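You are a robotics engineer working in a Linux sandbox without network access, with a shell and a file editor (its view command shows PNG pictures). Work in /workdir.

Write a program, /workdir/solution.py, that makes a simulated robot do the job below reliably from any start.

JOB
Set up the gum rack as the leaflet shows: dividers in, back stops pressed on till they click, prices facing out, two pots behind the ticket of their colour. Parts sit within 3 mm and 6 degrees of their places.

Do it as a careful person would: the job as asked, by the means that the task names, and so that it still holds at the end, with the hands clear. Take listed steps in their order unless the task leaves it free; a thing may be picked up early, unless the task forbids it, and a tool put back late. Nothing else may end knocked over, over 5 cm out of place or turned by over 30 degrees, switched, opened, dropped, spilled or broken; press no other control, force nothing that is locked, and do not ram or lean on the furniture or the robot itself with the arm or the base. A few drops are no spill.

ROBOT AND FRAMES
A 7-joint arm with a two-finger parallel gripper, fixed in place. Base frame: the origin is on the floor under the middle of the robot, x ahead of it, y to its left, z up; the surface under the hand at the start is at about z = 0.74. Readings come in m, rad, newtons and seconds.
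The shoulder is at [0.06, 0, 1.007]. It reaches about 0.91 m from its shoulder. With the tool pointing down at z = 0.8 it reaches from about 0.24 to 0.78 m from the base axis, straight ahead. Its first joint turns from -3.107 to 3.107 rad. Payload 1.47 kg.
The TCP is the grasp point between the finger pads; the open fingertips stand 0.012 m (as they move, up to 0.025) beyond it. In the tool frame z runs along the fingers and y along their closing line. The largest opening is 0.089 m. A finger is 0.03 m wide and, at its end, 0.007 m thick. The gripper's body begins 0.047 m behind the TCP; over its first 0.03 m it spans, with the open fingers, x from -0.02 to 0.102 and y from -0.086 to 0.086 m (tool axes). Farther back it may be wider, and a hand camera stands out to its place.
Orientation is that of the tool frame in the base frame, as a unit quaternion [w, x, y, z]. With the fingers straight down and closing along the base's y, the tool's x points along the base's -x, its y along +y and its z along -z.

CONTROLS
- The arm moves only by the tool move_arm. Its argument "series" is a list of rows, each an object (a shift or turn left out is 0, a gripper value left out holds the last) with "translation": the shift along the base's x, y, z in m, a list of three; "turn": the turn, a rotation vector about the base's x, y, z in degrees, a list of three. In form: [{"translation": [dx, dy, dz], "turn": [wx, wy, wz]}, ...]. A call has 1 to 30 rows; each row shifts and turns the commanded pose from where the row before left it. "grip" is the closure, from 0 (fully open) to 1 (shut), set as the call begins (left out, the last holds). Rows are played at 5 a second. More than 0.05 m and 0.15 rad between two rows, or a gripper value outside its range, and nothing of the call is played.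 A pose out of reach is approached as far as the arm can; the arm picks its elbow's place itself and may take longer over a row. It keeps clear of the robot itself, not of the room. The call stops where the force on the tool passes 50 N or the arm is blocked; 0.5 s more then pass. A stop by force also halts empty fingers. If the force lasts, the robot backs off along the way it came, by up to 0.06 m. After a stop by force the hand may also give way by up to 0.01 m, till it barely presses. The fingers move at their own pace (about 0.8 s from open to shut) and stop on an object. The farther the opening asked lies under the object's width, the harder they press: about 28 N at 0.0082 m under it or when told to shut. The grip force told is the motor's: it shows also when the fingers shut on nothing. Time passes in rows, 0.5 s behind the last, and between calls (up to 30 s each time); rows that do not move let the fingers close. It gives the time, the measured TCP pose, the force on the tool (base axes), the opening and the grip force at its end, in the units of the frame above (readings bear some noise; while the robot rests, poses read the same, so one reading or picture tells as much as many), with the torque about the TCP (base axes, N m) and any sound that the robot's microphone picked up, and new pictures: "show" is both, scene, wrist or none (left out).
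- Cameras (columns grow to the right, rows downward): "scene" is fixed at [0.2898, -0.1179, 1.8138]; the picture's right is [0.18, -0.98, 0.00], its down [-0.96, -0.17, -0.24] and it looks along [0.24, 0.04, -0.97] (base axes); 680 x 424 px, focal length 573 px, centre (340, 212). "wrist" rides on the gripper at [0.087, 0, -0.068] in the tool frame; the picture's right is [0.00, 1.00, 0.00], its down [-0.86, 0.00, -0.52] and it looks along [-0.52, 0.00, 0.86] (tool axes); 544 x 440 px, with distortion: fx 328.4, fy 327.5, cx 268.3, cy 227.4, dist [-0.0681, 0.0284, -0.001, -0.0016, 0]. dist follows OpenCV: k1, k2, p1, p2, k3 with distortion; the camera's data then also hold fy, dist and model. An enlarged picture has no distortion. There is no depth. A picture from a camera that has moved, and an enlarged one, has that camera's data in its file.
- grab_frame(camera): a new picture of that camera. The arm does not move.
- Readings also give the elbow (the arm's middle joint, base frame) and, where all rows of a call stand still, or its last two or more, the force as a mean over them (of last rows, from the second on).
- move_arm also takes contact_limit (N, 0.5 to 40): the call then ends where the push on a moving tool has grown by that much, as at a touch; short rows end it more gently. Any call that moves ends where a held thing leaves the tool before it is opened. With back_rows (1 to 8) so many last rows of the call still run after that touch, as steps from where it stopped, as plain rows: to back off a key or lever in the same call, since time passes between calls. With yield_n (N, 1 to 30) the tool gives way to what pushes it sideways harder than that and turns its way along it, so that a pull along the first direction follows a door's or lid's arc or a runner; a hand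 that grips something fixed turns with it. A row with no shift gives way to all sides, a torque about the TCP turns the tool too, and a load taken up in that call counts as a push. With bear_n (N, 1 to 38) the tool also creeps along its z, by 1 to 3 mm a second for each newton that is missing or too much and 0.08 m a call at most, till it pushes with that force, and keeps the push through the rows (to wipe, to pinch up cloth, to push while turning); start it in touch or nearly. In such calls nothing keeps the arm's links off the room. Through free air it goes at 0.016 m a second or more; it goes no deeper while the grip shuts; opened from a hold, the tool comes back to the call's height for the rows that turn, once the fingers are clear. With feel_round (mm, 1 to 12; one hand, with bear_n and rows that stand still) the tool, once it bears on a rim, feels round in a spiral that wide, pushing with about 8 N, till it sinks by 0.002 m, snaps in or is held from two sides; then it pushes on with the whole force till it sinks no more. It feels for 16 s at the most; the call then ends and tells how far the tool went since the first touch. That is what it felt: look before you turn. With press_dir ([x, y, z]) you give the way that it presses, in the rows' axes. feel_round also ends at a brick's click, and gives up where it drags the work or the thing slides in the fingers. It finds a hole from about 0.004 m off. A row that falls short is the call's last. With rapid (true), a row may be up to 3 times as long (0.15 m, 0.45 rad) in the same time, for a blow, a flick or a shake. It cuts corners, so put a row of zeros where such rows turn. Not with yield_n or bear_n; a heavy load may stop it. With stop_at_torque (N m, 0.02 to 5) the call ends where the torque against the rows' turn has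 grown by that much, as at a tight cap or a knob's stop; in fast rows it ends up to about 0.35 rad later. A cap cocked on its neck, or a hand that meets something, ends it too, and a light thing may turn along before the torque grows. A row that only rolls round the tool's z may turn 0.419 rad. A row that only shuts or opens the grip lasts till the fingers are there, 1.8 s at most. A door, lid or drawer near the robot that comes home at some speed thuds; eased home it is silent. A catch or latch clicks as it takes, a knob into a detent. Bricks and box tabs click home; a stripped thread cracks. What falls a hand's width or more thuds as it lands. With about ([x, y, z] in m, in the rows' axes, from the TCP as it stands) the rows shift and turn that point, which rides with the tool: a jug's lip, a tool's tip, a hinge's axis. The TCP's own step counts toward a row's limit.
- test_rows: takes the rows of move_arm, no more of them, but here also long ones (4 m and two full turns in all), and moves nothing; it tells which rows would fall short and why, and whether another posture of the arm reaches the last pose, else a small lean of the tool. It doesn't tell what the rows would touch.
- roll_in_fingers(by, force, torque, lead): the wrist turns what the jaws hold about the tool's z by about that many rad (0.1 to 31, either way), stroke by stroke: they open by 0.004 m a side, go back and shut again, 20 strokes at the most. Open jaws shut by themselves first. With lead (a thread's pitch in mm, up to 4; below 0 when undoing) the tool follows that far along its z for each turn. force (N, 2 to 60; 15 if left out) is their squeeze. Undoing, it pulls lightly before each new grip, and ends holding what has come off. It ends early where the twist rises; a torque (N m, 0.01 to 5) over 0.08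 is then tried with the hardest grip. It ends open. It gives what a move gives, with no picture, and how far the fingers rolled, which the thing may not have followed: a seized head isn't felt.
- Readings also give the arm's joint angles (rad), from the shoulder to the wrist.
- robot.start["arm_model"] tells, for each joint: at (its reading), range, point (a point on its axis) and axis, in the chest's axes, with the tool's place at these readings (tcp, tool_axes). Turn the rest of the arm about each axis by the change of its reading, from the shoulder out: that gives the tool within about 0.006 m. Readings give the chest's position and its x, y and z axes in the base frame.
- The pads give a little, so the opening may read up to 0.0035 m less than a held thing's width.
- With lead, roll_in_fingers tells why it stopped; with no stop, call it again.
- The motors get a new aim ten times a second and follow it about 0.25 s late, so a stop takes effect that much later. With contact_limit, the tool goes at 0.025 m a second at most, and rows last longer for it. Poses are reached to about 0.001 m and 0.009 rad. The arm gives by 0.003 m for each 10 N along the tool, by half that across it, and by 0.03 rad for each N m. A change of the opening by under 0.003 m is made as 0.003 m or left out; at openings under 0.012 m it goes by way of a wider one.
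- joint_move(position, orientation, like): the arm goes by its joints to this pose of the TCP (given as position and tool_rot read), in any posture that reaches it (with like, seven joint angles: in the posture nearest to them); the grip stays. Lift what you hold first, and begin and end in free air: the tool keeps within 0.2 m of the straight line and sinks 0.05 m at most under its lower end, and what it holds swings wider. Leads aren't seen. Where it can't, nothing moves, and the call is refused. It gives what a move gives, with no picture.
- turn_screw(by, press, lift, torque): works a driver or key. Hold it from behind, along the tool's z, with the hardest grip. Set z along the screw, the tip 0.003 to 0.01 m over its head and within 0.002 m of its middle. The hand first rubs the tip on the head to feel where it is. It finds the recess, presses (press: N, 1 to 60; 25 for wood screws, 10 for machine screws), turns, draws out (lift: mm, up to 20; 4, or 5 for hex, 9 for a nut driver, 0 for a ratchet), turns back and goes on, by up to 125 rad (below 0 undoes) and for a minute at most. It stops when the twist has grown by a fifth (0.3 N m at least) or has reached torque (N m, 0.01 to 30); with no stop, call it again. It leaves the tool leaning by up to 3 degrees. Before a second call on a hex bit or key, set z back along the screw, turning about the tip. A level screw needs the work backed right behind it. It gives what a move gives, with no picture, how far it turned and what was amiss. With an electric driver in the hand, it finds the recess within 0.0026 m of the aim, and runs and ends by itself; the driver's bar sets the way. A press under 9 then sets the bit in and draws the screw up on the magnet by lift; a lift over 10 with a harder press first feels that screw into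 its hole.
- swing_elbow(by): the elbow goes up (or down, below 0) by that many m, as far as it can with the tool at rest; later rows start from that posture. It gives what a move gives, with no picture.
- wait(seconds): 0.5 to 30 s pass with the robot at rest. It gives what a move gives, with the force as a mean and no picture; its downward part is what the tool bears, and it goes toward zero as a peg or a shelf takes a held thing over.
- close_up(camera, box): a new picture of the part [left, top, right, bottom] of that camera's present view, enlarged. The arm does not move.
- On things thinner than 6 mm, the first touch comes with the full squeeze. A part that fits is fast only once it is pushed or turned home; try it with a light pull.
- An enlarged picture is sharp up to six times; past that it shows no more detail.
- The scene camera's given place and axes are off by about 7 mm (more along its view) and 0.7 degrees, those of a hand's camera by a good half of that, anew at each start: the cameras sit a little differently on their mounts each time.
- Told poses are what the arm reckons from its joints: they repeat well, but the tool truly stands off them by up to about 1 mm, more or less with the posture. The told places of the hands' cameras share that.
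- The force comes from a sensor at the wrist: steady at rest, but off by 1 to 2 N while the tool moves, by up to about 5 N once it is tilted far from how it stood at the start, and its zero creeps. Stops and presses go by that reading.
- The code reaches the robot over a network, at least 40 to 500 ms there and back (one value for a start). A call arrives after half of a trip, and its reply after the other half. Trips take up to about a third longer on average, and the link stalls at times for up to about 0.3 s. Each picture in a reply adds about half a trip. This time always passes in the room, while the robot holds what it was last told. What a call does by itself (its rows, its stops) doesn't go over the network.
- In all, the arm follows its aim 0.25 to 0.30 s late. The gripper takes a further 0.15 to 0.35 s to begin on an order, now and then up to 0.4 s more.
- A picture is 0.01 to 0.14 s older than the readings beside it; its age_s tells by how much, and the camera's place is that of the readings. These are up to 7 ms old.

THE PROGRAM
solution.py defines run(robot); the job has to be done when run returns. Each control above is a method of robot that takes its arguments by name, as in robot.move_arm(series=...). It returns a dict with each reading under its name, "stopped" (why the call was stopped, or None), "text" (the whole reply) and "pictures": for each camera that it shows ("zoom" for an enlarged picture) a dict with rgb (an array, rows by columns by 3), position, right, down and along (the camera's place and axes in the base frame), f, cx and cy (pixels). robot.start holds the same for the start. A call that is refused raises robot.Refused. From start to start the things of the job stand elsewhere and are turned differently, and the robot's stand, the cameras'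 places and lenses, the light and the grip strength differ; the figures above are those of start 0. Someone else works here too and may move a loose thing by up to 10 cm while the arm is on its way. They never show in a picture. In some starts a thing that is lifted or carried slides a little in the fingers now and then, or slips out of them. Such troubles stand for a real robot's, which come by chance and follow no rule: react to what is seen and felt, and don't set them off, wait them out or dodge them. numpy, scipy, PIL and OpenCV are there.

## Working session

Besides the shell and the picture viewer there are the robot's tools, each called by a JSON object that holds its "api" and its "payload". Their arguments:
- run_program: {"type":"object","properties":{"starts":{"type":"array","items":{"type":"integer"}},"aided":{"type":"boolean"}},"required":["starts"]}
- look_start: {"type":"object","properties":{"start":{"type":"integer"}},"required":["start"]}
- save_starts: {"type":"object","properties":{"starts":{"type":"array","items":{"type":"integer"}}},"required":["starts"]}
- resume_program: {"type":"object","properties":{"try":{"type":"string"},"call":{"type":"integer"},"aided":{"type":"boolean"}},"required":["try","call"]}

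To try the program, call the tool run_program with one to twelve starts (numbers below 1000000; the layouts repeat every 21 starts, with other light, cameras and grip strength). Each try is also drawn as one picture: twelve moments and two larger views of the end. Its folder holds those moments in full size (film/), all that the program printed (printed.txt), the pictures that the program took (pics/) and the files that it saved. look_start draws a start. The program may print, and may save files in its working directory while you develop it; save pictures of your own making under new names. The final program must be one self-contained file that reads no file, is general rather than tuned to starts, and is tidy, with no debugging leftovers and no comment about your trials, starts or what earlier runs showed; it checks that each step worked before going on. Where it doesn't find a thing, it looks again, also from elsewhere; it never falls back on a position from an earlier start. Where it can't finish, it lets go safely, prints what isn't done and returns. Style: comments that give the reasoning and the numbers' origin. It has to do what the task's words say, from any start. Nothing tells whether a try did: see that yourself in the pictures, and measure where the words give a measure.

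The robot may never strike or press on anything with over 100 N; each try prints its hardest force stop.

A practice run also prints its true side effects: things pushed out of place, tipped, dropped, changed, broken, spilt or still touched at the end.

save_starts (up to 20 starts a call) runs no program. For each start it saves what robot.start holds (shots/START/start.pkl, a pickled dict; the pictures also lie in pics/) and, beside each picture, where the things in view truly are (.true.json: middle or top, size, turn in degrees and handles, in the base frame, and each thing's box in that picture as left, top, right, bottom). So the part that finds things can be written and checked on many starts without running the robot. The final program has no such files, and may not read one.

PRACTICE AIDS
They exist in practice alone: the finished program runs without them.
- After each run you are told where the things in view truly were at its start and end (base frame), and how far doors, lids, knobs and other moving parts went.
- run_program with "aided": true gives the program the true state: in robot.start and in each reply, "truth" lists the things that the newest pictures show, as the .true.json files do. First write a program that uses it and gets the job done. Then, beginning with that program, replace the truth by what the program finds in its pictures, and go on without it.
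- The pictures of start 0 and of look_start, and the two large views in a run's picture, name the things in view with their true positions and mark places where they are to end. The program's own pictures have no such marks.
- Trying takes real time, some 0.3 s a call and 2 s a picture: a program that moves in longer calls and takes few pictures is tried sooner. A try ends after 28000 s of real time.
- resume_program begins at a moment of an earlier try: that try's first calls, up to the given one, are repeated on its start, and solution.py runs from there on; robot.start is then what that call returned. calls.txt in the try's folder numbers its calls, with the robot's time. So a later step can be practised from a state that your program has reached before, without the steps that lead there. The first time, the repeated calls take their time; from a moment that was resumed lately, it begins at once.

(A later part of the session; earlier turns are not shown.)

```bash
cd /workdir; ls; ls runs; wc -l dev/*.py; cat dev/sum.sh; cat dev/build.py; cat dev/p1_shapes.py
```

```text
dev
pics
runs
shots
solution.py
start0
002_start3
003_start3
004_start3
005_start3
006_start3
007_start21
007_start22
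007_start23
007_start25
007_start26
007_start28
007_start29
007_start30
007_start31
008_start4
009_start0
009_start1
009_start2
009_start3
009_start4
009_start5
010_start0
010_start1
010_start3
010_start6
010_start7
010_start8
   73 dev/base.py
    8 dev/build.py
   27 dev/chk.py
   19 dev/chk2.py
   20 dev/col.py
  117 dev/core.py
   57 dev/dbg.py
   14 dev/fitdeck.py
   22 dev/fitrest.py
   21 dev/fitstop.py
   35 dev/leaf.py
   13 dev/mont.py
   23 dev/ortho.py
  225 dev/p1_shapes.py
  328 dev/p2_vision.py
  231 dev/p3_arm.py
  565 dev/p4_job.py
   10 dev/showL.py
   26 dev/t1.py
   34 dev/t2.py
    6 dev/tv.py
 1874 total
#!/bin/bash
for d in "$@"; do echo; echo "== $d $(grep -h calibrated $d/log.txt | cut -c12-)"; grep "^take\|  down\|INSPECT\|truth-seat\|TROUBLE\|  felt\|  deck\|pressed\|^bring" $d/log.txt | sed 's/stopped in row.*got//' | awk '/^take/{printf "\n%s:",substr($2,1,3) ($3~/^</?"":substr($3,1,1))} /^  down/{printf " dn%.1f",$2} /  felt/{printf " FELT%.1f",$2} /pressed/{printf " p%.1f%s",$2,$6} /^bring/{printf " BRING"} /^  deck/{if($NF<0.7)printf " d%s",$NF} /INSPECT/{sub(/INSPECT [a-z ]*\[/,""); printf " I%.1f,%.1f,%.1f/%s",$1,$2,$3,$7} /truth-seat/{sub(/\[/,""); printf " T%.1f,%.1f",$2,$3} /TROUBLE/{printf " %s",$0}' | tr '\n' '|'; done; echo
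import sys,re
src=''.join(open(f'/workdir/dev/{n}.py').read() for n in ('p1_shapes','p2_vision','p3_arm','p4_job'))
if 'final' in sys.argv:
    src=''.join(l for l in src.splitlines(True) if not l.rstrip().endswith('#DBG'))
else:
    src+=open('/workdir/dev/dbg.py').read()
open('/workdir/solution.py','w').write(src)
compile(src,'solution.py','exec'); print(len(src.splitlines()),'lines')
"""Sets up the gum rack: dividers, back stops, price tickets, then two rows of pots.

The slots leave only 0.6 mm a side, less than the hand camera's mounting error and the
arm's step. So the program calibrates the camera on the deck and the fingers, and before
each part goes in it measures the part in the fingers and the deck in the same picture.
Parts are found by their colours and then measured by laying their outlines on the edges.

Lengths are metres, except in the shapes, which are millimetres measured in close-ups.
"""
import copy
import itertools
from dataclasses import dataclass

import cv2
import numpy as np
from numpy.linalg import inv, norm
from scipy.spatial import ConvexHull
from scipy.spatial.transform import Rotation

MM = 1e-3
DEG = np.pi / 180


class Trouble(Exception):
    """A step cannot be finished."""


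# ---------------------------------------------------------------- poses (4 x 4 matrices)

def pose(place=(0, 0, 0), axes=np.eye(3)):
    result = np.eye(4)
    result[:3, :3], result[:3, 3] = axes, place
    return result


def twist(six):
    """The pose given by a shift and a rotation vector."""
    return pose(six[:3], Rotation.from_rotvec(six[3:]).as_matrix())


def untwist(frame):
    return np.r_[frame[:3, 3], Rotation.from_matrix(frame[:3, :3]).as_rotvec()]


def flat(x, y, z=0.0, yaw=0.0):
    return twist([x, y, z, 0, 0, yaw])


def raised(frame, height):
    return flat(0, 0, height) @ frame


def apply(frame, points):
    return np.asarray(points) @ frame[:3, :3].T + frame[:3, 3]


def unit(vectors):
    return vectors / np.maximum(norm(vectors, axis=-1, keepdims=True), 1e-12)


def wrap(angle):
    return (angle + np.pi) % (2 * np.pi) - np.pi


def yaw_of(frame):
    return np.arctan2(frame[1, 0], frame[0, 0])


def apart(one, other):
    """Level distance between two poses."""
    return norm(one[:2, 3] - other[:2, 3])


def hand(place, heading, lean=0.0):
    """Tool pose, fingers down, camera towards `heading`; `lean` swings the tips that way."""
    return flat(*place, heading) @ twist([0, 0, 0, np.pi, 0, 0]) @ twist([0, 0, 0, 0, lean, 0])


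# ---------------------------------------------------------------- shapes

OTHER, TABLE, DARK, WHITE, WOOD, ORANGE, MINT, PEACH, BLUEBERRY, UNSEEN = range(10)
FLAVOURS = {MINT: "mint", PEACH: "peach", BLUEBERRY: "blueberry"}


class Piece:
    """Points along edges, each with the edge's way and the normals of its two faces."""

    def __init__(self, edges, colour=OTHER, corners=None, planes=None, radius=0.0):
        self.colour, self.corners, self.planes, self.radius = colour, corners, planes, radius
        rows = []
        for start, end, left, right in edges:
            count = int(np.clip(norm(end - start) / (1.5 * MM), 3, 50))
            rows += [(start + (end - start) * (i + 0.5) / count, unit(end - start), left, right)
                     for i in range(count)]
        self.points, self.ways, self.left, self.right = np.array(rows).transpose(1, 0, 2)

    def moved(self, frame):
        new, axes = copy.copy(self), frame[:3, :3].T
        new.points = apply(frame, self.points)
        new.ways, new.left, new.right = self.ways @ axes, self.left @ axes, self.right @ axes
        if self.corners is not None:
            new.corners, new.planes = apply(frame, self.corners), self.planes @ inv(frame)
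        return new

    def hides(self, points, eye, margin):
        """Which of the lines from the points to the eye pass through this piece."""
        if self.planes is None:
            return np.zeros(len(points), bool)
        normals = self.planes[:, :3].T
        rate = (eye - points) @ normals
        cut = (self.radius + margin - points @ normals - self.planes[:, 3]) / (rate + 1e-12)
        enter = np.where(rate < 0, cut, 0).max(axis=1, initial=0)
        return enter < np.where(rate >= 0, cut, 1).min(axis=1, initial=1)


def solid(corners, colour, radius=0.0):
    """The convex body round the corners, grown by `radius` (which rounds its edges)."""
    corners = np.array(corners, float) * MM
    hull = ConvexHull(corners)
    normals, edges = hull.equations[:, :3], []
    for face, neighbours in enumerate(hull.neighbors):
        for k, other in enumerate(neighbours):
            if other > face and normals[face] @ normals[other] < 0.99999:
                edges.append((*corners[np.delete(hull.simplices[face], k)],
                              normals[face], normals[other]))
    return Piece(edges, colour, corners, np.unique(hull.equations.round(7), axis=0), radius * MM)


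def block(xs, ys, zs, colour, radius=0.0):
    spans = [(min(span) + radius, max(span) - radius) for span in (xs, ys, zs)]
    return solid(list(itertools.product(*spans)), colour, radius)


def turned(profile, colour):
    """A round body from (radius, height) pairs."""
    angles = np.arange(0, 360, 10) * DEG
    return solid([(r * np.cos(a), r * np.sin(a), z) for r, z in profile for a in angles], colour)


def drawn(path, normal=(0, 0, 1)):
    """A line on a face, such as the rim of a slot."""
    path, normal = np.array(path, float) * MM, np.array(normal, float)
    return Piece([(a, b, normal, -normal) for a, b in zip(path, path[1:])])


def rim(x, half, y_from, y_to, z, closed=True):
    path = [(x - half, y_from, z), (x - half, y_to, z), (x + half, y_to, z), (x + half, y_from, z)]
    return drawn(path + path[:1] * closed)


def moved(shape, frame):
    return [piece.moved(frame) for piece in shape]


def bodies(shape):
    """The pieces that are not mere lines."""
    return [piece for piece in shape if piece.corners is not None]


def corners_of(shape):
    return np.vstack([piece.corners for piece in bodies(shape)])


# Every shape has its origin in the middle of its underside. The deck's front is towards -y.
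LANES = (-62, 0, 62)
NOTCHES = (-93, -31, 31, 93)
FLOOR, STUD_TOP, RAIL_TOP = 10, 18, 24.1
SEAT = 11.3                 # the height at which parts come to rest on the deck, by touch
DECK = ([block((-103.9, 103.9), (-96.45, 96.45), (0, FLOOR), DARK),
         block((-103.9, 103.9), (-96.45, -72.7), (FLOOR, RAIL_TOP), DARK),
         block((-103.9, 103.9), (77.6, 96.45), (FLOOR, RAIL_TOP), DARK)]
        + [block((x - 3.95, x + 3.95), (46.6, 64.45), (FLOOR, STUD_TOP), WHITE) for x in LANES]
        + [rim(x, 23.7, -90.1, -84.95, RAIL_TOP) for x in LANES]
        + [rim(x, 2.6, *ys, RAIL_TOP, closed=False)
           for x in NOTCHES for ys in ((-72.7, -81.3), (77.6, 86.25))])

# Flat parts lie along x, and the fingers close on them along y.
DIVIDER = [solid([(side * x, y, z) for side in (-1, 1) for y in (-1.7, 1.7)
                  for x, z in [(82.65, 0.3)] + [(71.15 + 11.5 * np.cos(a), 32.2 + 11.5 * np.sin(a))
                                                for a in np.linspace(0, np.pi / 2, 5)]],
                 WHITE, 0.3)]
BACK_STOP = ([block((-22, 22), (-20.5, -15.55), (0, 62), ORANGE, 1.5),
              block((-21.9, 21.9), (-15.55, 20.4), (0, 11), ORANGE, 0.3),
              rim(0, 4.6, -7, 12, 11)]
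             + [solid([(side * x, y, z) for x in (17.7, 20.5)
                       for y, z in ((-15.55, 11), (14.2, 11), (-15.55, 35.7))], ORANGE)
                for side in (-1, 1)])
TICKETS = {colour: [block((-23, 23), (-2, 2), (0, 48), colour, 0.8)]   # price towards -y
           for colour in (*FLAVOURS, OTHER)}
POTS = {colour: [turned([(23.5, 0), (25, 2), (25, 10)], WHITE),
                 turned([(25, 10), (25, 49)], colour),
                 turned([(25, 49), (25, 52.3), (23, 55.8), (17.3, 64)], WHITE),
                 turned([(17.3, 64), (17.3, 79.4), (16.3, 80.4)], colour)] for colour in FLAVOURS}

# The wooden stands in which dividers and tickets come, and their slots (12 mm deep).
DIVIDER_STAND = [block((-92.2, 92.2), (-67.2, 67.2), (0, 22.4), WOOD, 0.5)]
DIVIDER_SLOTS = [flat(0, y * MM, 10 * MM) for y in (-51, -17, 17, 51)]
TICKET_STAND = [block((-35, 35), (-70, 70), (0, 22.3), WOOD, 0.5)]
TICKET_SLOTS = [flat(0, y * MM, 10 * MM) for y in (-48, 0, 48)]

# The leaflet: an A3 card that leans back by 30 degrees, origin in the middle of its foot.
LEAFLET_WIDTH, LEAFLET_LENGTH, LEAFLET_LEAN = 0.42, 0.30, 30 * DEG


def finger_reach(opening):
    """How far the tips stand beyond the TCP: the linkage swings them along an arc."""
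    return 24.2 * MM - 2.6 * (opening - 18 * MM) ** 2


def finger_shape(opening):
    """Fingers, their thicker roots and the knuckles, in the tool frame, a little too large."""
    gap, tip = opening / 2 / MM, finger_reach(opening) / MM
    return [block((-depth, depth), (side * inner, side * outer), (tip - back, tip - front), DARK)
            for side in (-1, 1)
            for depth, inner, outer, front, back in ((16, gap, gap + 6.5, 0, 45),
                                                     (14, gap, gap + 12, 16, 45),
                                                     (21, gap - 3, gap + 22, 35, 75))]


# The tip and the outer edge of each shut finger, on the side that faces the camera.
SHUT_FINGERS = [drawn([(15, side * y, z) for y, z in path], (1, 0, 0))
                for side in (-1, 1) for path in (((1.5, 23.4), (5.6, 23.4)), ((6, 22.4), (6, 9)))]
# Points all over the gripper's body and camera, as the robot's description bounds them.
HAND_BODY = np.array(list(itertools.product(np.linspace(-30, 105, 5), np.linspace(-86, 86, 5),
                                            (-47, -85, -125)))) * MM
```

```bash
cd /workdir; cat dev/p2_vision.py
```

```text
# ---------------------------------------------------------------- pictures

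# Pictures are scaled until the blue table top has this colour, which undoes light and cast.
TABLE_COLOUR = np.array([100.0, 130.0, 160.0])
# Label: ranges of hue (degrees), saturation and value after that scaling. Later ones win.
COLOURS = {TABLE: ((195, 225), (0.24, 0.53), (0.2, 2)),
           WHITE: ((0, 360), (0, 0.2), (0.45, 2)),
           DARK: ((0, 360), (0, 0.26), (0, 0.43)),
           WOOD: ((24, 50), (0.18, 0.56), (0.15, 2)),
           ORANGE: ((5, 29), (0.48, 1), (0.15, 2)),
           MINT: ((90, 176), (0.33, 1), (0.12, 2)),
           PEACH: ((312, 359), (0.27, 1), (0.2, 2)),
           BLUEBERRY: ((208, 240), (0.53, 1), (0.2, 2))}


def table_gain(rgb):
    """The factors that give the table its set colour; None if too little of it shows."""
    hue, saturation, _ = cv2.split(cv2.cvtColor(rgb.astype(np.float32), cv2.COLOR_RGB2HSV))
    table = (hue > 185) & (hue < 235) & (saturation > 0.22) & (saturation < 0.55)
    if table.mean() < 0.08:
        return None
    pixels = rgb[table]
    lit = pixels[pixels[:, 2] >= np.percentile(pixels[:, 2], 30)]
    return TABLE_COLOUR / np.median(lit, axis=0)


class View:
    """A picture of the hand camera, with the tool's pose and opening when it was taken."""

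    def __init__(self, picture, tool, opening, mount, gain):
        self.tool, self.opening, self.camera = tool, opening, tool @ mount
        self.focal = np.array([picture["f"], picture.get("fy") or picture["f"]])
        self.middle = np.array([picture["cx"], picture["cy"]])
        self.lens = picture.get("dist")
        rgb = picture["rgb"].astype(np.float32)
        self.size = np.array(rgb.shape[1::-1])
        # The root evens out the noise, so that edges on the black deck count as well.
        self.tones = cv2.GaussianBlur(np.sqrt(rgb * gain.astype(np.float32) + 4), (0, 0), 0.7)
        hsv = cv2.cvtColor(np.maximum(self.tones ** 2 - 4, 0) / 255, cv2.COLOR_RGB2HSV)
        self.labels = np.zeros(rgb.shape[:2], np.uint8)
        for label, ranges in COLOURS.items():
            low, high = np.array(ranges, float).T
            self.labels[cv2.inRange(hsv, low, high) > 0] = label
        # What is in the way in front of the camera, in the tool frame.
        self.in_hand = finger_shape(opening)
        self.rgb, self.picture, self.gain = picture["rgb"], picture, gain  #DBG

    @property
    def eye(self):
        return self.camera[:3, 3]

    def pixels(self, points):
        """Where points given in the camera's frame show."""
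        ray = np.clip(points[..., :2] / np.maximum(points[..., 2:], 1e-3), -1.5, 1.5)
        if self.lens is not None:
            k1, k2, p1, p2, k3 = self.lens
            x, y = ray[..., 0], ray[..., 1]
            r = x * x + y * y
            scale = 1 + r * (k1 + r * (k2 + r * k3))
            ray = np.stack([x * scale + 2 * p1 * x * y + p2 * (r + 2 * x * x),
                            y * scale + p1 * (r + 2 * y * y) + 2 * p2 * x * y], axis=-1)
        return ray * self.focal + self.middle

    def labels_at(self, points):
        """The colour labels at points in the base frame; UNSEEN behind the hand."""
        labels, to_camera = self.labels.copy(), inv(self.camera)
        for piece in bodies(self.in_hand):
            corners = self.pixels(apply(to_camera @ self.tool, piece.corners))
            hull = cv2.convexHull(corners.round().astype(np.int32))
            cv2.fillConvexPoly(labels, hull, UNSEEN)
            cv2.polylines(labels, [hull], True, UNSEEN, 5)
        spots = self.pixels(apply(to_camera, points)).round().astype(int)
        inside = ((spots >= 0) & (spots < self.size)).all(axis=-1)
        spots = np.clip(spots, 0, self.size - 1)
        return np.where(inside, labels[spots[..., 1], spots[..., 0]], UNSEEN).astype(np.uint8)


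def sample(image, spots, method):
    spots = spots.astype(np.float32)
    return cv2.remap(image, spots[..., 0], spots[..., 1], method, borderMode=cv2.BORDER_REPLICATE)


# ---------------------------------------------------------------- measuring by edges

class Sight:
    """A shape in a view. place(x) is its pose in the camera's frame for the unknowns x;
    covers are pieces in the shape's own frame that may hide some of it."""

    def __init__(self, view, shape, place, covers=()):
        self.view, self.shape, self.place, self.covers = view, shape, place, list(covers)

    def outline(self, eye):
        """Visible outline points, the edges' ways, the ways out and the colours within."""
        found = []
        for piece in self.shape:
            sight = eye - piece.points
            edge = ((piece.left * sight).sum(axis=1) > 0) != ((piece.right * sight).sum(axis=1) > 0)
            out = unit(np.cross(piece.ways, sight))
            out[((piece.left + piece.right) * out).sum(axis=1) < 0] *= -1
            points, ways, out = (a[edge] for a in (piece.points + piece.radius * out, piece.ways, out))
            # A drawn line lies on a face, so it is tested from just in front of that.
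            probes = points + unit(eye - points) * (MM if piece.planes is None else 0)
            seen = np.ones(len(points), bool)
            for others, margin in ((self.shape, 0.2 * MM), (self.covers, 1.2 * MM)):
                for other in others:
                    if other is not piece:
                        seen[seen] = ~other.hides(probes[seen], eye, margin)
            found.append((points[seen], ways[seen], out[seen], np.full(seen.sum(), piece.colour)))
        return [np.concatenate(column) for column in zip(*found)]

    def match(self, x, slack):
        """Looks across the outline, up to `slack` to each side, for the picture's edges."""
        view, place = self.view, self.place(x)
        points, ways, out, colours = self.outline(inv(place)[:3, 3])
        spots = view.pixels(apply(place, points))
        keep = ((spots > 5) & (spots < view.size - 6)).all(axis=1)
        points, ways, out, colours, spots = (a[keep] for a in (points, ways, out, colours, spots))
        self.points, self.edges, self.across = points, spots, np.zeros_like(spots)
        self.clear, self.scale, self.reach = np.zeros(len(points), bool), 1.0, 2.0
        if not len(points):
            return
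        along = unit(view.pixels(apply(place, points + 1e-4 * ways)) - spots)
        across = along[:, ::-1] * (1, -1)
        across[((view.pixels(apply(place, points + 1e-4 * out)) - spots) * across).sum(axis=1) < 0] *= -1
        self.scale = view.focal[0] / np.median(apply(place, points)[:, 2])      # pixels a metre
        self.reach = np.clip(slack * self.scale, 2, 40)
        steps = np.arange(-np.ceil(self.reach) - 3, np.ceil(self.reach) + 3.1, 0.5)
        lines = spots[:, None] + steps[:, None] * across[:, None]
        tones = np.mean([sample(view.tones, lines + k * along[:, None], cv2.INTER_CUBIC)
                         for k in range(-2, 3)], axis=0)
        slope = norm(tones[:, 6:-4] - tones[:, 4:-6], axis=2)
        # An edge with the piece's colour inside and another outside is the likelier one.
        own = sample(view.labels, lines, cv2.INTER_NEAREST) == colours[:, None]
        likely = np.where(colours[:, None] == OTHER, 1, 0.25 + 0.75 * (own[:, :-10] & ~own[:, 10:]))
        steps = steps[5:-5]
        peaks = (slope[:, 1:-1] >= slope[:, :-2]) & (slope[:, 1:-1] > slope[:, 2:])
        worth = peaks * (slope * likely * np.exp(-0.5 * (steps / self.reach) ** 2))[:, 1:-1]
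        best, rows = worth.argmax(axis=1) + 1, np.arange(len(points))
        before, top, after = (slope[rows, best + k] for k in (-1, 0, 1))
        offset = steps[best] + 0.25 * (before - after) / np.minimum(before - 2 * top + after, -1e-9)
        self.clear = (top > 0.25) & (worth.max(axis=1) > 0)       # 0.25: above the grain
        self.edges = spots + np.where(self.clear, offset, 0)[:, None] * across
        self.across = across

    def misses(self, x):
        spots = self.view.pixels(apply(self.place(x), self.points))
        return ((spots - self.edges) * self.across).sum(axis=1)

    def agreement(self, x):
        """The share of the outline that lies on an edge; 0 if next to none is in view."""
        near = np.abs(self.misses(x)) < max(1.0, 0.3 * MM * self.scale)
        return (near & self.clear).mean() if len(near) >= 20 else 0.0


def fit(sights, spread, slack):
    """The unknowns (expected to be 0, give or take `spread`) that lay the outlines on the
    edges, and how uncertain they stay. The search narrows from `slack` down to 0.3 mm."""
    spread = np.array(spread, float)
    x, free = np.zeros(len(spread)), np.eye(len(spread))
    for reach in np.geomspace(slack, 0.3 * MM, 6):
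        for sight in sights:
            sight.match(x, reach)
        for _ in range(3):
            normal, pull = free.copy(), -x / spread
            for sight in sights:
                miss = sight.misses(x)
                rates = np.array([sight.misses(x + 1e-5 * step) - miss for step in free]).T
                rates *= spread / 1e-5
                # Neighbouring points err together, so each counts as if 1.2 pixels unsure.
                weight = sight.clear / (1 + (miss / max(0.5, sight.reach / 4)) ** 2) / 1.2 ** 2
                normal += rates.T @ (rates * weight[:, None])
                pull -= rates.T @ (miss * weight)
            x = x + np.linalg.solve(normal, pull) * spread
    return x, np.sqrt(np.diag(inv(normal))) * spread


def measure(views, shape, guess, spread, slack, covers=(), held=False):
    """Refines a shape's pose in the base frame: (pose, agreement, level uncertainty)."""
    sights = []
    for view in views:
        in_hand = finger_shape(view.opening) if held else view.in_hand
        start = inv(view.camera) @ guess
        sights.append(Sight(view, shape, lambda x, start=start: start @ twist(x),
                            moved(in_hand, inv(guess) @ view.tool) + list(covers)))
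    x, unsure = fit(sights, spread, slack)
    counts = np.array([len(sight.points) for sight in sights]) + 1e-9
    agreement = np.average([sight.agreement(x) for sight in sights], weights=counts)
    dbg_fit(sights, x, unsure, agreement)  #DBG
    return guess @ twist(x), agreement, unsure[:2].max()


# ---------------------------------------------------------------- finding by colours

class Plan:
    """A view's colour labels thrown on to the table plane, as if seen straight down."""

    def __init__(self, view, level, middle=None, half=0.5, cell=2 * MM):
        self.eye, self.level, self.cell = view.eye, level, cell
        self.corner = (view.eye[:2] if middle is None else np.asarray(middle)) - half
        ticks = np.arange(0, 2 * half, cell)
        xs, ys = np.meshgrid(self.corner[0] + ticks, self.corner[1] + ticks)
        self.labels = view.labels_at(np.stack([xs, ys, np.full_like(xs, level)], axis=-1))

    def cells(self, points):
        """Where points above the table show in the plan."""
        stretch = (self.eye[2] - self.level) / np.maximum(self.eye[2] - points[..., 2:], 0.02)
        return (self.eye[:2] + (points[..., :2] - self.eye[:2]) * stretch - self.corner) / self.cell

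    def place(self, cell, height):
        """The x, y of the point at this height over the table that shows in the cell."""
        shrink = 1 - height / (self.eye[2] - self.level)
        return self.eye[:2] + (self.corner + np.asarray(cell) * self.cell - self.eye[:2]) * shrink

    def slide(self, shape, frame, reach):
        """Paints the shape and slides it by up to `reach`: (best score, pose there).
        Each colour scores where it is painted and counts against it just round that."""
        pieces = sorted(bodies(shape), key=lambda piece: piece.corners[:, 2].max())
        outlines = [self.cells(apply(frame, piece.corners)) for piece in pieces]
        low = np.floor(np.vstack(outlines).min(axis=0)).astype(int) - 5
        size = np.ceil(np.vstack(outlines).max(axis=0)).astype(int) + 6 - low
        if size.max() > 600:
            return -1.0, frame
        painted = np.full(size[::-1], UNSEEN, np.uint8)
        for piece, outline in zip(pieces, outlines):
            hull = cv2.convexHull(((outline - low) * 16).round().astype(np.int32))
            cv2.fillConvexPoly(painted, hull, piece.colour, shift=4)
        reach = int(np.ceil(reach / self.cell))
        window = cv2.warpAffine(self.labels, np.c_[np.eye(2), reach - low], tuple(size + 2 * reach),
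                                flags=cv2.INTER_NEAREST, borderValue=UNSEEN)
        score = total = 0.0
        for colour in set(np.unique(painted)) - {OTHER, UNSEEN}:
            own = (painted == colour).astype(np.float32)
            ring = cv2.dilate(own, np.ones((7, 7), np.uint8)) * (1 - own) * (painted != OTHER)
            share = np.sqrt(own.sum())          # so that small marks like the studs count too
            seen = ((window == colour) + 0.4 * (window == UNSEEN)).astype(np.float32)
            kernel = (own / own.sum() - 0.7 * ring / max(ring.sum(), 1)).astype(np.float32)
            score, total = score + share * cv2.matchTemplate(seen, kernel, cv2.TM_CCORR), total + share
        _, best, _, spot = cv2.minMaxLoc(score / total)
        height = apply(frame, np.vstack([p.corners for p in pieces]).mean(axis=0))[2] - self.level
        shift = self.place(np.array(spot) - reach, height) - self.place((0, 0), height)
        return best, flat(*shift) @ frame

    def refine(self, shape, frame, turns, reach):
        """(score, pose) near `frame`, for each of the few best turns about the upright.
        Squarish things look much alike from several sides, so the edges decide later."""
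        def spun(start, angle):
            return flat(*start[:3, 3], angle) @ pose(axes=start[:3, :3])

        tried = [self.slide(shape, spun(frame, angle), reach) for angle in turns]
        scores = np.array([score for score, _ in tried])
        peaks = (scores >= np.roll(scores, 1)) & (scores >= np.roll(scores, -1)) & (scores > 0.6 * scores.max())
        found = []
        for score, frame in sorted(itertools.compress(tried, peaks), key=lambda item: -item[0])[:4]:
            for step in (4 * DEG, 1.5 * DEG) if score > 0.2 and len(turns) > 1 else ():
                score, frame = max((self.slide(shape, spun(frame, k * step), 8 * MM) for k in range(-2, 3)),
                                   key=lambda item: item[0])
            found.append((score, frame))
        return found

    def find(self, shape, colour, size, height, turns):
        """(score, pose) wherever a shape may be. It is about `size` across, and its main
        `colour` is centred `height` over the table."""
        width = int(size / self.cell) | 1
        density = cv2.GaussianBlur((self.labels == colour).astype(np.float32), (0, 0), width / 4)
        found = []
        for _ in range(14):
            _, peak, _, spot = cv2.minMaxLoc(density)
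            if peak < 0.22:
                break
            cv2.circle(density, spot, int(0.8 * width), 0, -1)
            found += self.refine(shape, flat(*self.place(spot, height), self.level), turns, 0.45 * size)
        return [item for item in found if item[0] > 0.35]


def distinct(scored, spacing):
    """Of (score, pose) pairs closer together than `spacing`, only the best."""
    kept = []
    for item in sorted(scored, key=lambda item: -item[0]):
        if all(apart(item[1], other[1]) > spacing for other in kept):
            kept.append(item)
    return kept


def find_leaflet(views, level):
    """The leaflet's pose (y away from the robot) and the length of foot that was seen.
    Its foot is the longest straight border between a large white patch and the table."""
    border = []
    for view in views:
        plan = Plan(view, level)
        white = cv2.morphologyEx((plan.labels == WHITE).astype(np.uint8), cv2.MORPH_CLOSE, np.ones((5, 5)))
        white = cv2.morphologyEx(white, cv2.MORPH_OPEN, np.ones((5, 5)))
        _, patches, stats, _ = cv2.connectedComponentsWithStats(white)
        large = (white > 0) & (stats[patches, cv2.CC_STAT_AREA] * plan.cell ** 2 > 0.008)
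        inner = cv2.erode(large.astype(np.uint8), np.ones((3, 3))) > 0
        by_table = cv2.dilate((plan.labels == TABLE).astype(np.uint8), np.ones((7, 7))) > 0
        rows, columns = np.nonzero(large & ~inner & by_table)
        border.append(plan.corner + np.c_[columns, rows] * plan.cell)
    border = np.vstack(border)
    border = border[norm(border, axis=1) < 1.2]
    best = np.zeros((0, 2))
    for first, second in np.random.default_rng(0).choice(border, (400, 2)) if len(border) else []:
        normal = unit((second - first)[::-1] * (1, -1))
        if norm(second - first) > 0.08 and abs(normal @ unit(first + second)) > 0.6:
            on_line = border[np.abs((border - first) @ normal) < 5 * MM]
            best = max(best, on_line, key=len)
    if len(best) < 50:
        return None, 0.0
    middle = best.mean(axis=0)
    way = np.linalg.svd(best - middle, full_matrices=False)[2][0]
    way *= np.sign(way[0] * middle[1] - way[1] * middle[0])
    low, high = np.percentile((best - middle) @ way, (0.5, 99.5))
    return flat(*(middle + way * (low + high) / 2), level, np.arctan2(way[1], way[0])), high - low


def read_lanes(view, leaflet):
    """The flavours from left to right in the leaflet's last panel, the rack from above."""
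    across, up = np.meshgrid(np.arange(0.1, 0.22, MM), np.arange(0.01, 0.11, MM))
    labels = view.labels_at(apply(leaflet, np.stack(
        [across, up * np.sin(LEAFLET_LEAN), up * np.cos(LEAFLET_LEAN)], axis=-1)))
    # Each flavour has two drawn caps of about 140 square mm; lanes are drawn 27 mm apart.
    if any((labels == colour).sum() < 120 for colour in FLAVOURS):
        return None
    places = {colour: np.median(across[labels == colour]) for colour in FLAVOURS}
    order = sorted(places, key=places.get)
    gaps = np.diff([places[colour] for colour in order])
    return order if (np.abs(gaps - 27 * MM) < 7 * MM).all() else None
```

```bash
cd /workdir; cat dev/p3_arm.py
```

```text
# ---------------------------------------------------------------- the arm

# The arm's aim moves on a grid: millimetres, and 0.009 rad about each base axis.
GRID = np.array([MM, MM, MM, 0.009, 0.009, 0.009])
ROW_SHIFT, ROW_TURN = 0.04, 0.14            # a little under the limits of a row
FULL_OPENING = 0.089
FINGER_CORNERS = corners_of(finger_shape(0.04))


class Bumped(Trouble):
    """A move in free air was stopped."""


def heading_of(tool):
    return np.arctan2(tool[1, 1], tool[0, 1]) + np.pi / 2


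def step_between(start, end):
    """The shift and the turn, in base axes, that take one pose to another."""
    return np.r_[end[:3, 3] - start[:3, 3],
                 Rotation.from_matrix(end[:3, :3] @ start[:3, :3].T).as_rotvec()]


def stepped(start, step):
    return pose(start[:3, 3] + step[:3], Rotation.from_rotvec(step[3:]).as_matrix() @ start[:3, :3])


class Arm:
    """Moves, pictures, and what the arm can reach without touching the leaflet."""

    def __init__(self, robot):
        self.robot, self.model = robot, robot.start["arm_model"]
        self.note(robot.start)
        picture = robot.start["pictures"]["wrist"]
        axes = Rotation.from_matrix(np.transpose([picture[k] for k in ("right", "down", "along")]))
        self.mount = inv(self.tool) @ pose(picture["position"], axes.as_matrix())
        self.gain = np.ones(3)
        self.chest = np.array(robot.start["chest position"])
        shoulder, elbow, wrist = (np.array(self.model["point"][i]) for i in (1, 3, 5))
        self.shoulder = self.chest + shoulder
        self.span = norm(elbow - shoulder) + norm(wrist - elbow)
        self.hand_length = norm(self.model["tcp"] - wrist)
        self.level = 0.74               # the table; calibration refines it
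        self.leaflet = None
        self.load = []                  # the pieces of the held part, in the tool frame

    def note(self, reply):
        self.tool = pose(reply["position"],
                         Rotation.from_quat(np.roll(reply["tool_rot"], -1)).as_matrix())
        self.joints = np.array(reply["joint angles"])
        self.opening, self.force = reply["gripper_width"], np.array(reply["contact_force"])
        self.stopped, self.heard = reply.get("stopped"), str(reply.get("heard", ""))
        dbg_reply(self, reply)  #DBG

    def look(self, zoom=1.0, at=None):
        """A picture of the hand camera, enlarged round the point `at`."""
        if zoom == 1:
            reply = self.robot.grab_frame(camera="wrist")
        else:
            wide = self.robot.start["pictures"]["wrist"]
            size = np.array(wide["rgb"].shape[1::-1])
            point = apply(inv(self.tool @ self.mount), at)
            spot = point[:2] / point[2] * wide["f"] + (wide["cx"], wide["cy"])
            corner = np.clip(spot - size / zoom / 2, 0, size - size / zoom)
            reply = self.robot.close_up(camera="wrist", box=[*corner.tolist(), *(corner + size / zoom).tolist()])
        picture = reply["pictures"]["wrist" if zoom == 1 else "zoom"]
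        dbg_truth(reply)  #DBG
        gain = table_gain(picture["rgb"])
        self.gain = self.gain if gain is None else gain
        view = View(picture, self.tool, self.opening, self.mount, self.gain)
        view.in_hand = view.in_hand + self.load
        return view

    # ---- reach

    def azimuth(self, place):
        return np.arctan2(place[1] - self.shoulder[1], place[0] - self.shoulder[0])

    def spare_reach(self, tool):
        return self.span - norm(apply(tool, (0, 0, -self.hand_length)) - self.shoulder)

    def outwards(self, azimuth, out, height, heading=0.0, lean=0.0):
        """A tool pose given round the shoulder and over the table."""
        return flat(*self.shoulder[:2], self.level, azimuth) @ hand((out, 0, height), heading, lean)

    def drawn_in(self, tool, by):
        angle = self.azimuth(tool[:3, 3])
        return flat(-by * np.cos(angle), -by * np.sin(angle)) @ tool

    def within_reach(self, tool, spare=6 * MM):
        for _ in range(3):
            tool = self.drawn_in(tool, max(0.0, spare - self.spare_reach(tool)))
        return tool

    def posture(self, tool):
        """The joint angles for this pose with the elbow on top; None if there are none."""
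        if self.spare_reach(tool) < 2 * MM:
            return None
        model, azimuth = self.model, self.azimuth(tool[:3, 3])
        joints = np.array([azimuth, 0.2, 0, 1.6, 0, 1.3, wrap(azimuth - heading_of(tool))])
        for _ in range(40):
            chain, points, axes = pose(self.chest), [], []
            for point, axis, change in zip(model["point"], unit(np.array(model["axis"])), joints - model["at"]):
                points.append(apply(chain, point))
                axes.append(chain[:3, :3] @ axis)
                chain = chain @ twist(np.r_[point, axis * change]) @ pose(-np.array(point))
            now = chain @ pose(model["tcp"], np.transpose(model["tool_axes"]))
            miss = step_between(now, tool)
            if norm(miss) < 2e-3:
                joints[6] = wrap(joints[6])
                return joints
            rates = np.hstack([np.cross(axes, now[:3, 3] - points), axes]).T
            rates[:, 2] = 0
            change = rates.T @ np.linalg.solve(rates @ rates.T + 1e-5 * np.eye(6), miss)
            joints += change / max(1, np.abs(change).max() / 0.4)
        return None

    def outline(self, load=None):
        """Points on the fingers and on what they hold, in the tool frame."""
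        return np.vstack([FINGER_CORNERS] + [piece.corners for piece in bodies(self.load if load is None else load)])

    def clearance(self, tool, load=None):
        """How far hand and load stay from the leaflet, taken as a solid wedge."""
        if self.leaflet is None:
            return 1.0
        x, y, z = apply(inv(self.leaflet) @ tool, np.vstack([HAND_BODY, self.outline(load)])).T
        sin, cos = np.sin(LEAFLET_LEAN), np.cos(LEAFLET_LEAN)
        return np.max([z * sin - y * cos, np.abs(x) - LEAFLET_WIDTH / 2, z - LEAFLET_LENGTH * cos], axis=0).min()

    def strain(self, tool, load=None):
        """0 for an easy pose, about 1 for one that is barely possible, else infinite."""
        room, joints = self.clearance(tool, load), self.posture(tool)
        if room < 0 or joints is None:
            return np.inf
        limits = np.array(self.model["range"])
        slack = np.minimum(joints - limits[:, 0], limits[:, 1] - joints)
        if slack[:6].min() < 0.05 or joints[5] < 0.25:      # a straight wrist is singular
            return np.inf
        return sum(max(0.0, 1 - have / want) ** 2 for have, want in (
            (room, 0.03), (self.spare_reach(tool), 0.02), (slack[6], 0.7)))

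    # ---- moves

    def play(self, steps, **options):
        rows = [{"translation": step[:3].tolist(), "turn": (step[3:] / DEG).tolist()} for step in steps]
        self.note(self.robot.move_arm(series=rows, **options))

    def follow(self, path, pace=ROW_SHIFT, **options):
        """Goes straight from pose to pose, `pace` a row. False if the robot stopped it."""
        steps = []
        for start, end in zip([self.tool] + path, path):
            step = step_between(start, end)
            count = int(max(norm(step[:3]) / pace, norm(step[3:]) / ROW_TURN) + 0.99) or 1
            steps += [step / count] * count
        steps.append(np.zeros(6))
        for first in range(0, len(steps), 30):
            self.play(steps[first:first + 30], **options)
            if self.stopped:
                return False
        return True

    def grip(self, opening):
        self.play([np.zeros(6)], grip=float(np.clip(1 - opening / FULL_OPENING, 0, 1)))

    def aloft(self, tool):
        """The pose, raised until hand and load clear the filled rack (90 mm) by 15 mm."""
        lowest = apply(tool, self.outline())[:, 2].min()
        return self.within_reach(raised(tool, max(0.0, self.level + 0.105 - lowest)))

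    def travel(self, goal, **options):
        """Up, across and down to `goal`, turning the way that keeps the last joint in range."""
        start, end = self.aloft(self.tool), self.aloft(goal)
        headings = [heading_of(start), heading_of(end)]
        joints = self.posture(end)
        if joints is None:
            raise Trouble("a pose is out of reach")
        # The heading is about the azimuth less the last joint's angle.
        turn = self.azimuth(end[:3, 3]) - self.azimuth(start[:3, 3]) - joints[6] + self.joints[6]
        turn += wrap(headings[1] - headings[0] - turn)
        tilts = [untwist(inv(hand(tool[:3, 3], heading)) @ tool) for tool, heading in zip((start, end), headings)]
        count = int(max(norm(step_between(start, end)[:3]) / ROW_SHIFT,
                        (abs(turn) + norm(tilts[1] - tilts[0])) / ROW_TURN)) + 1
        shares = np.arange(1, count + 1) / count
        across = [hand(start[:3, 3] * (1 - t) + end[:3, 3] * t, headings[0] + turn * t)
                  @ twist(tilts[0] * (1 - t) + tilts[1] * t) for t in shares]
        wanted = min(0.025, self.clearance(start), self.clearance(end)) - MM
        for bow in np.arange(0, 0.25, 0.03):            # bow the way towards the robot if need be
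            path = [self.aloft(self.drawn_in(tool, bow * np.sin(np.pi * t) ** 0.5))
                    for tool, t in zip(across[:-1], shares)] + [end]
            if min(map(self.clearance, path)) >= wanted:
                break
        # A pose given twice is a pause, so that the lagging arm does not cut that corner.
        up = [start] * 2 if norm(step_between(self.tool, start)) > 2 * MM else []
        down = [end, goal] if norm(step_between(end, goal)) > 2 * MM else []
        if not self.follow(up + path + down, **options):
            raise Bumped(self.stopped)
        miss = step_between(self.tool, goal)
        if norm(miss[:3]) > 3 * MM or norm(miss[3:]) > 0.02:
            self.follow([goal])

    def view(self, target, distance=0.3, face=None):
        """Goes where the camera has the point `target` a little above the picture's middle.
        With `face`, a level direction, it looks partly along that or against it."""
        ray = self.mount[:3, :3] @ unit(np.array([0, -0.15, 1]))
        ahead = flat(*-(self.mount[:3, 3] + distance * ray))
        azimuth, now = self.azimuth(target), self.joints[6]
        options = []
        for turn, lean in itertools.product(np.arange(-135, 136, 15) * DEG, np.arange(0, 51, 10) * DEG):
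            tool = hand(target, azimuth + turn, lean) @ ahead
            cost = 0.1 * abs(turn + now) + 0.1 * abs(turn) + lean * (0.5 + abs(turn))
            if face is not None:
                cost += 10 * max(0.0, 0.3 - abs(tool[:3, :3] @ ray @ face))
            options.append((cost, tool))
        tool = self.easiest(options, lambda tool: self.strain(tool) + 50 * norm(step_between(tool, self.aloft(tool))))
        self.travel(self.aloft(tool))

    @staticmethod
    def easiest(options, strain):
        """Of (cost, option) pairs the option with the least cost and strain together."""
        best, chosen = np.inf, None
        for cost, option in sorted(options, key=lambda pair: pair[0]):
            if cost >= best:
                break
            total = cost + strain(option)
            if total < best:
                best, chosen = total, option
        if chosen is None:
            raise Trouble("no pose of the hand is within reach")
        return chosen
```

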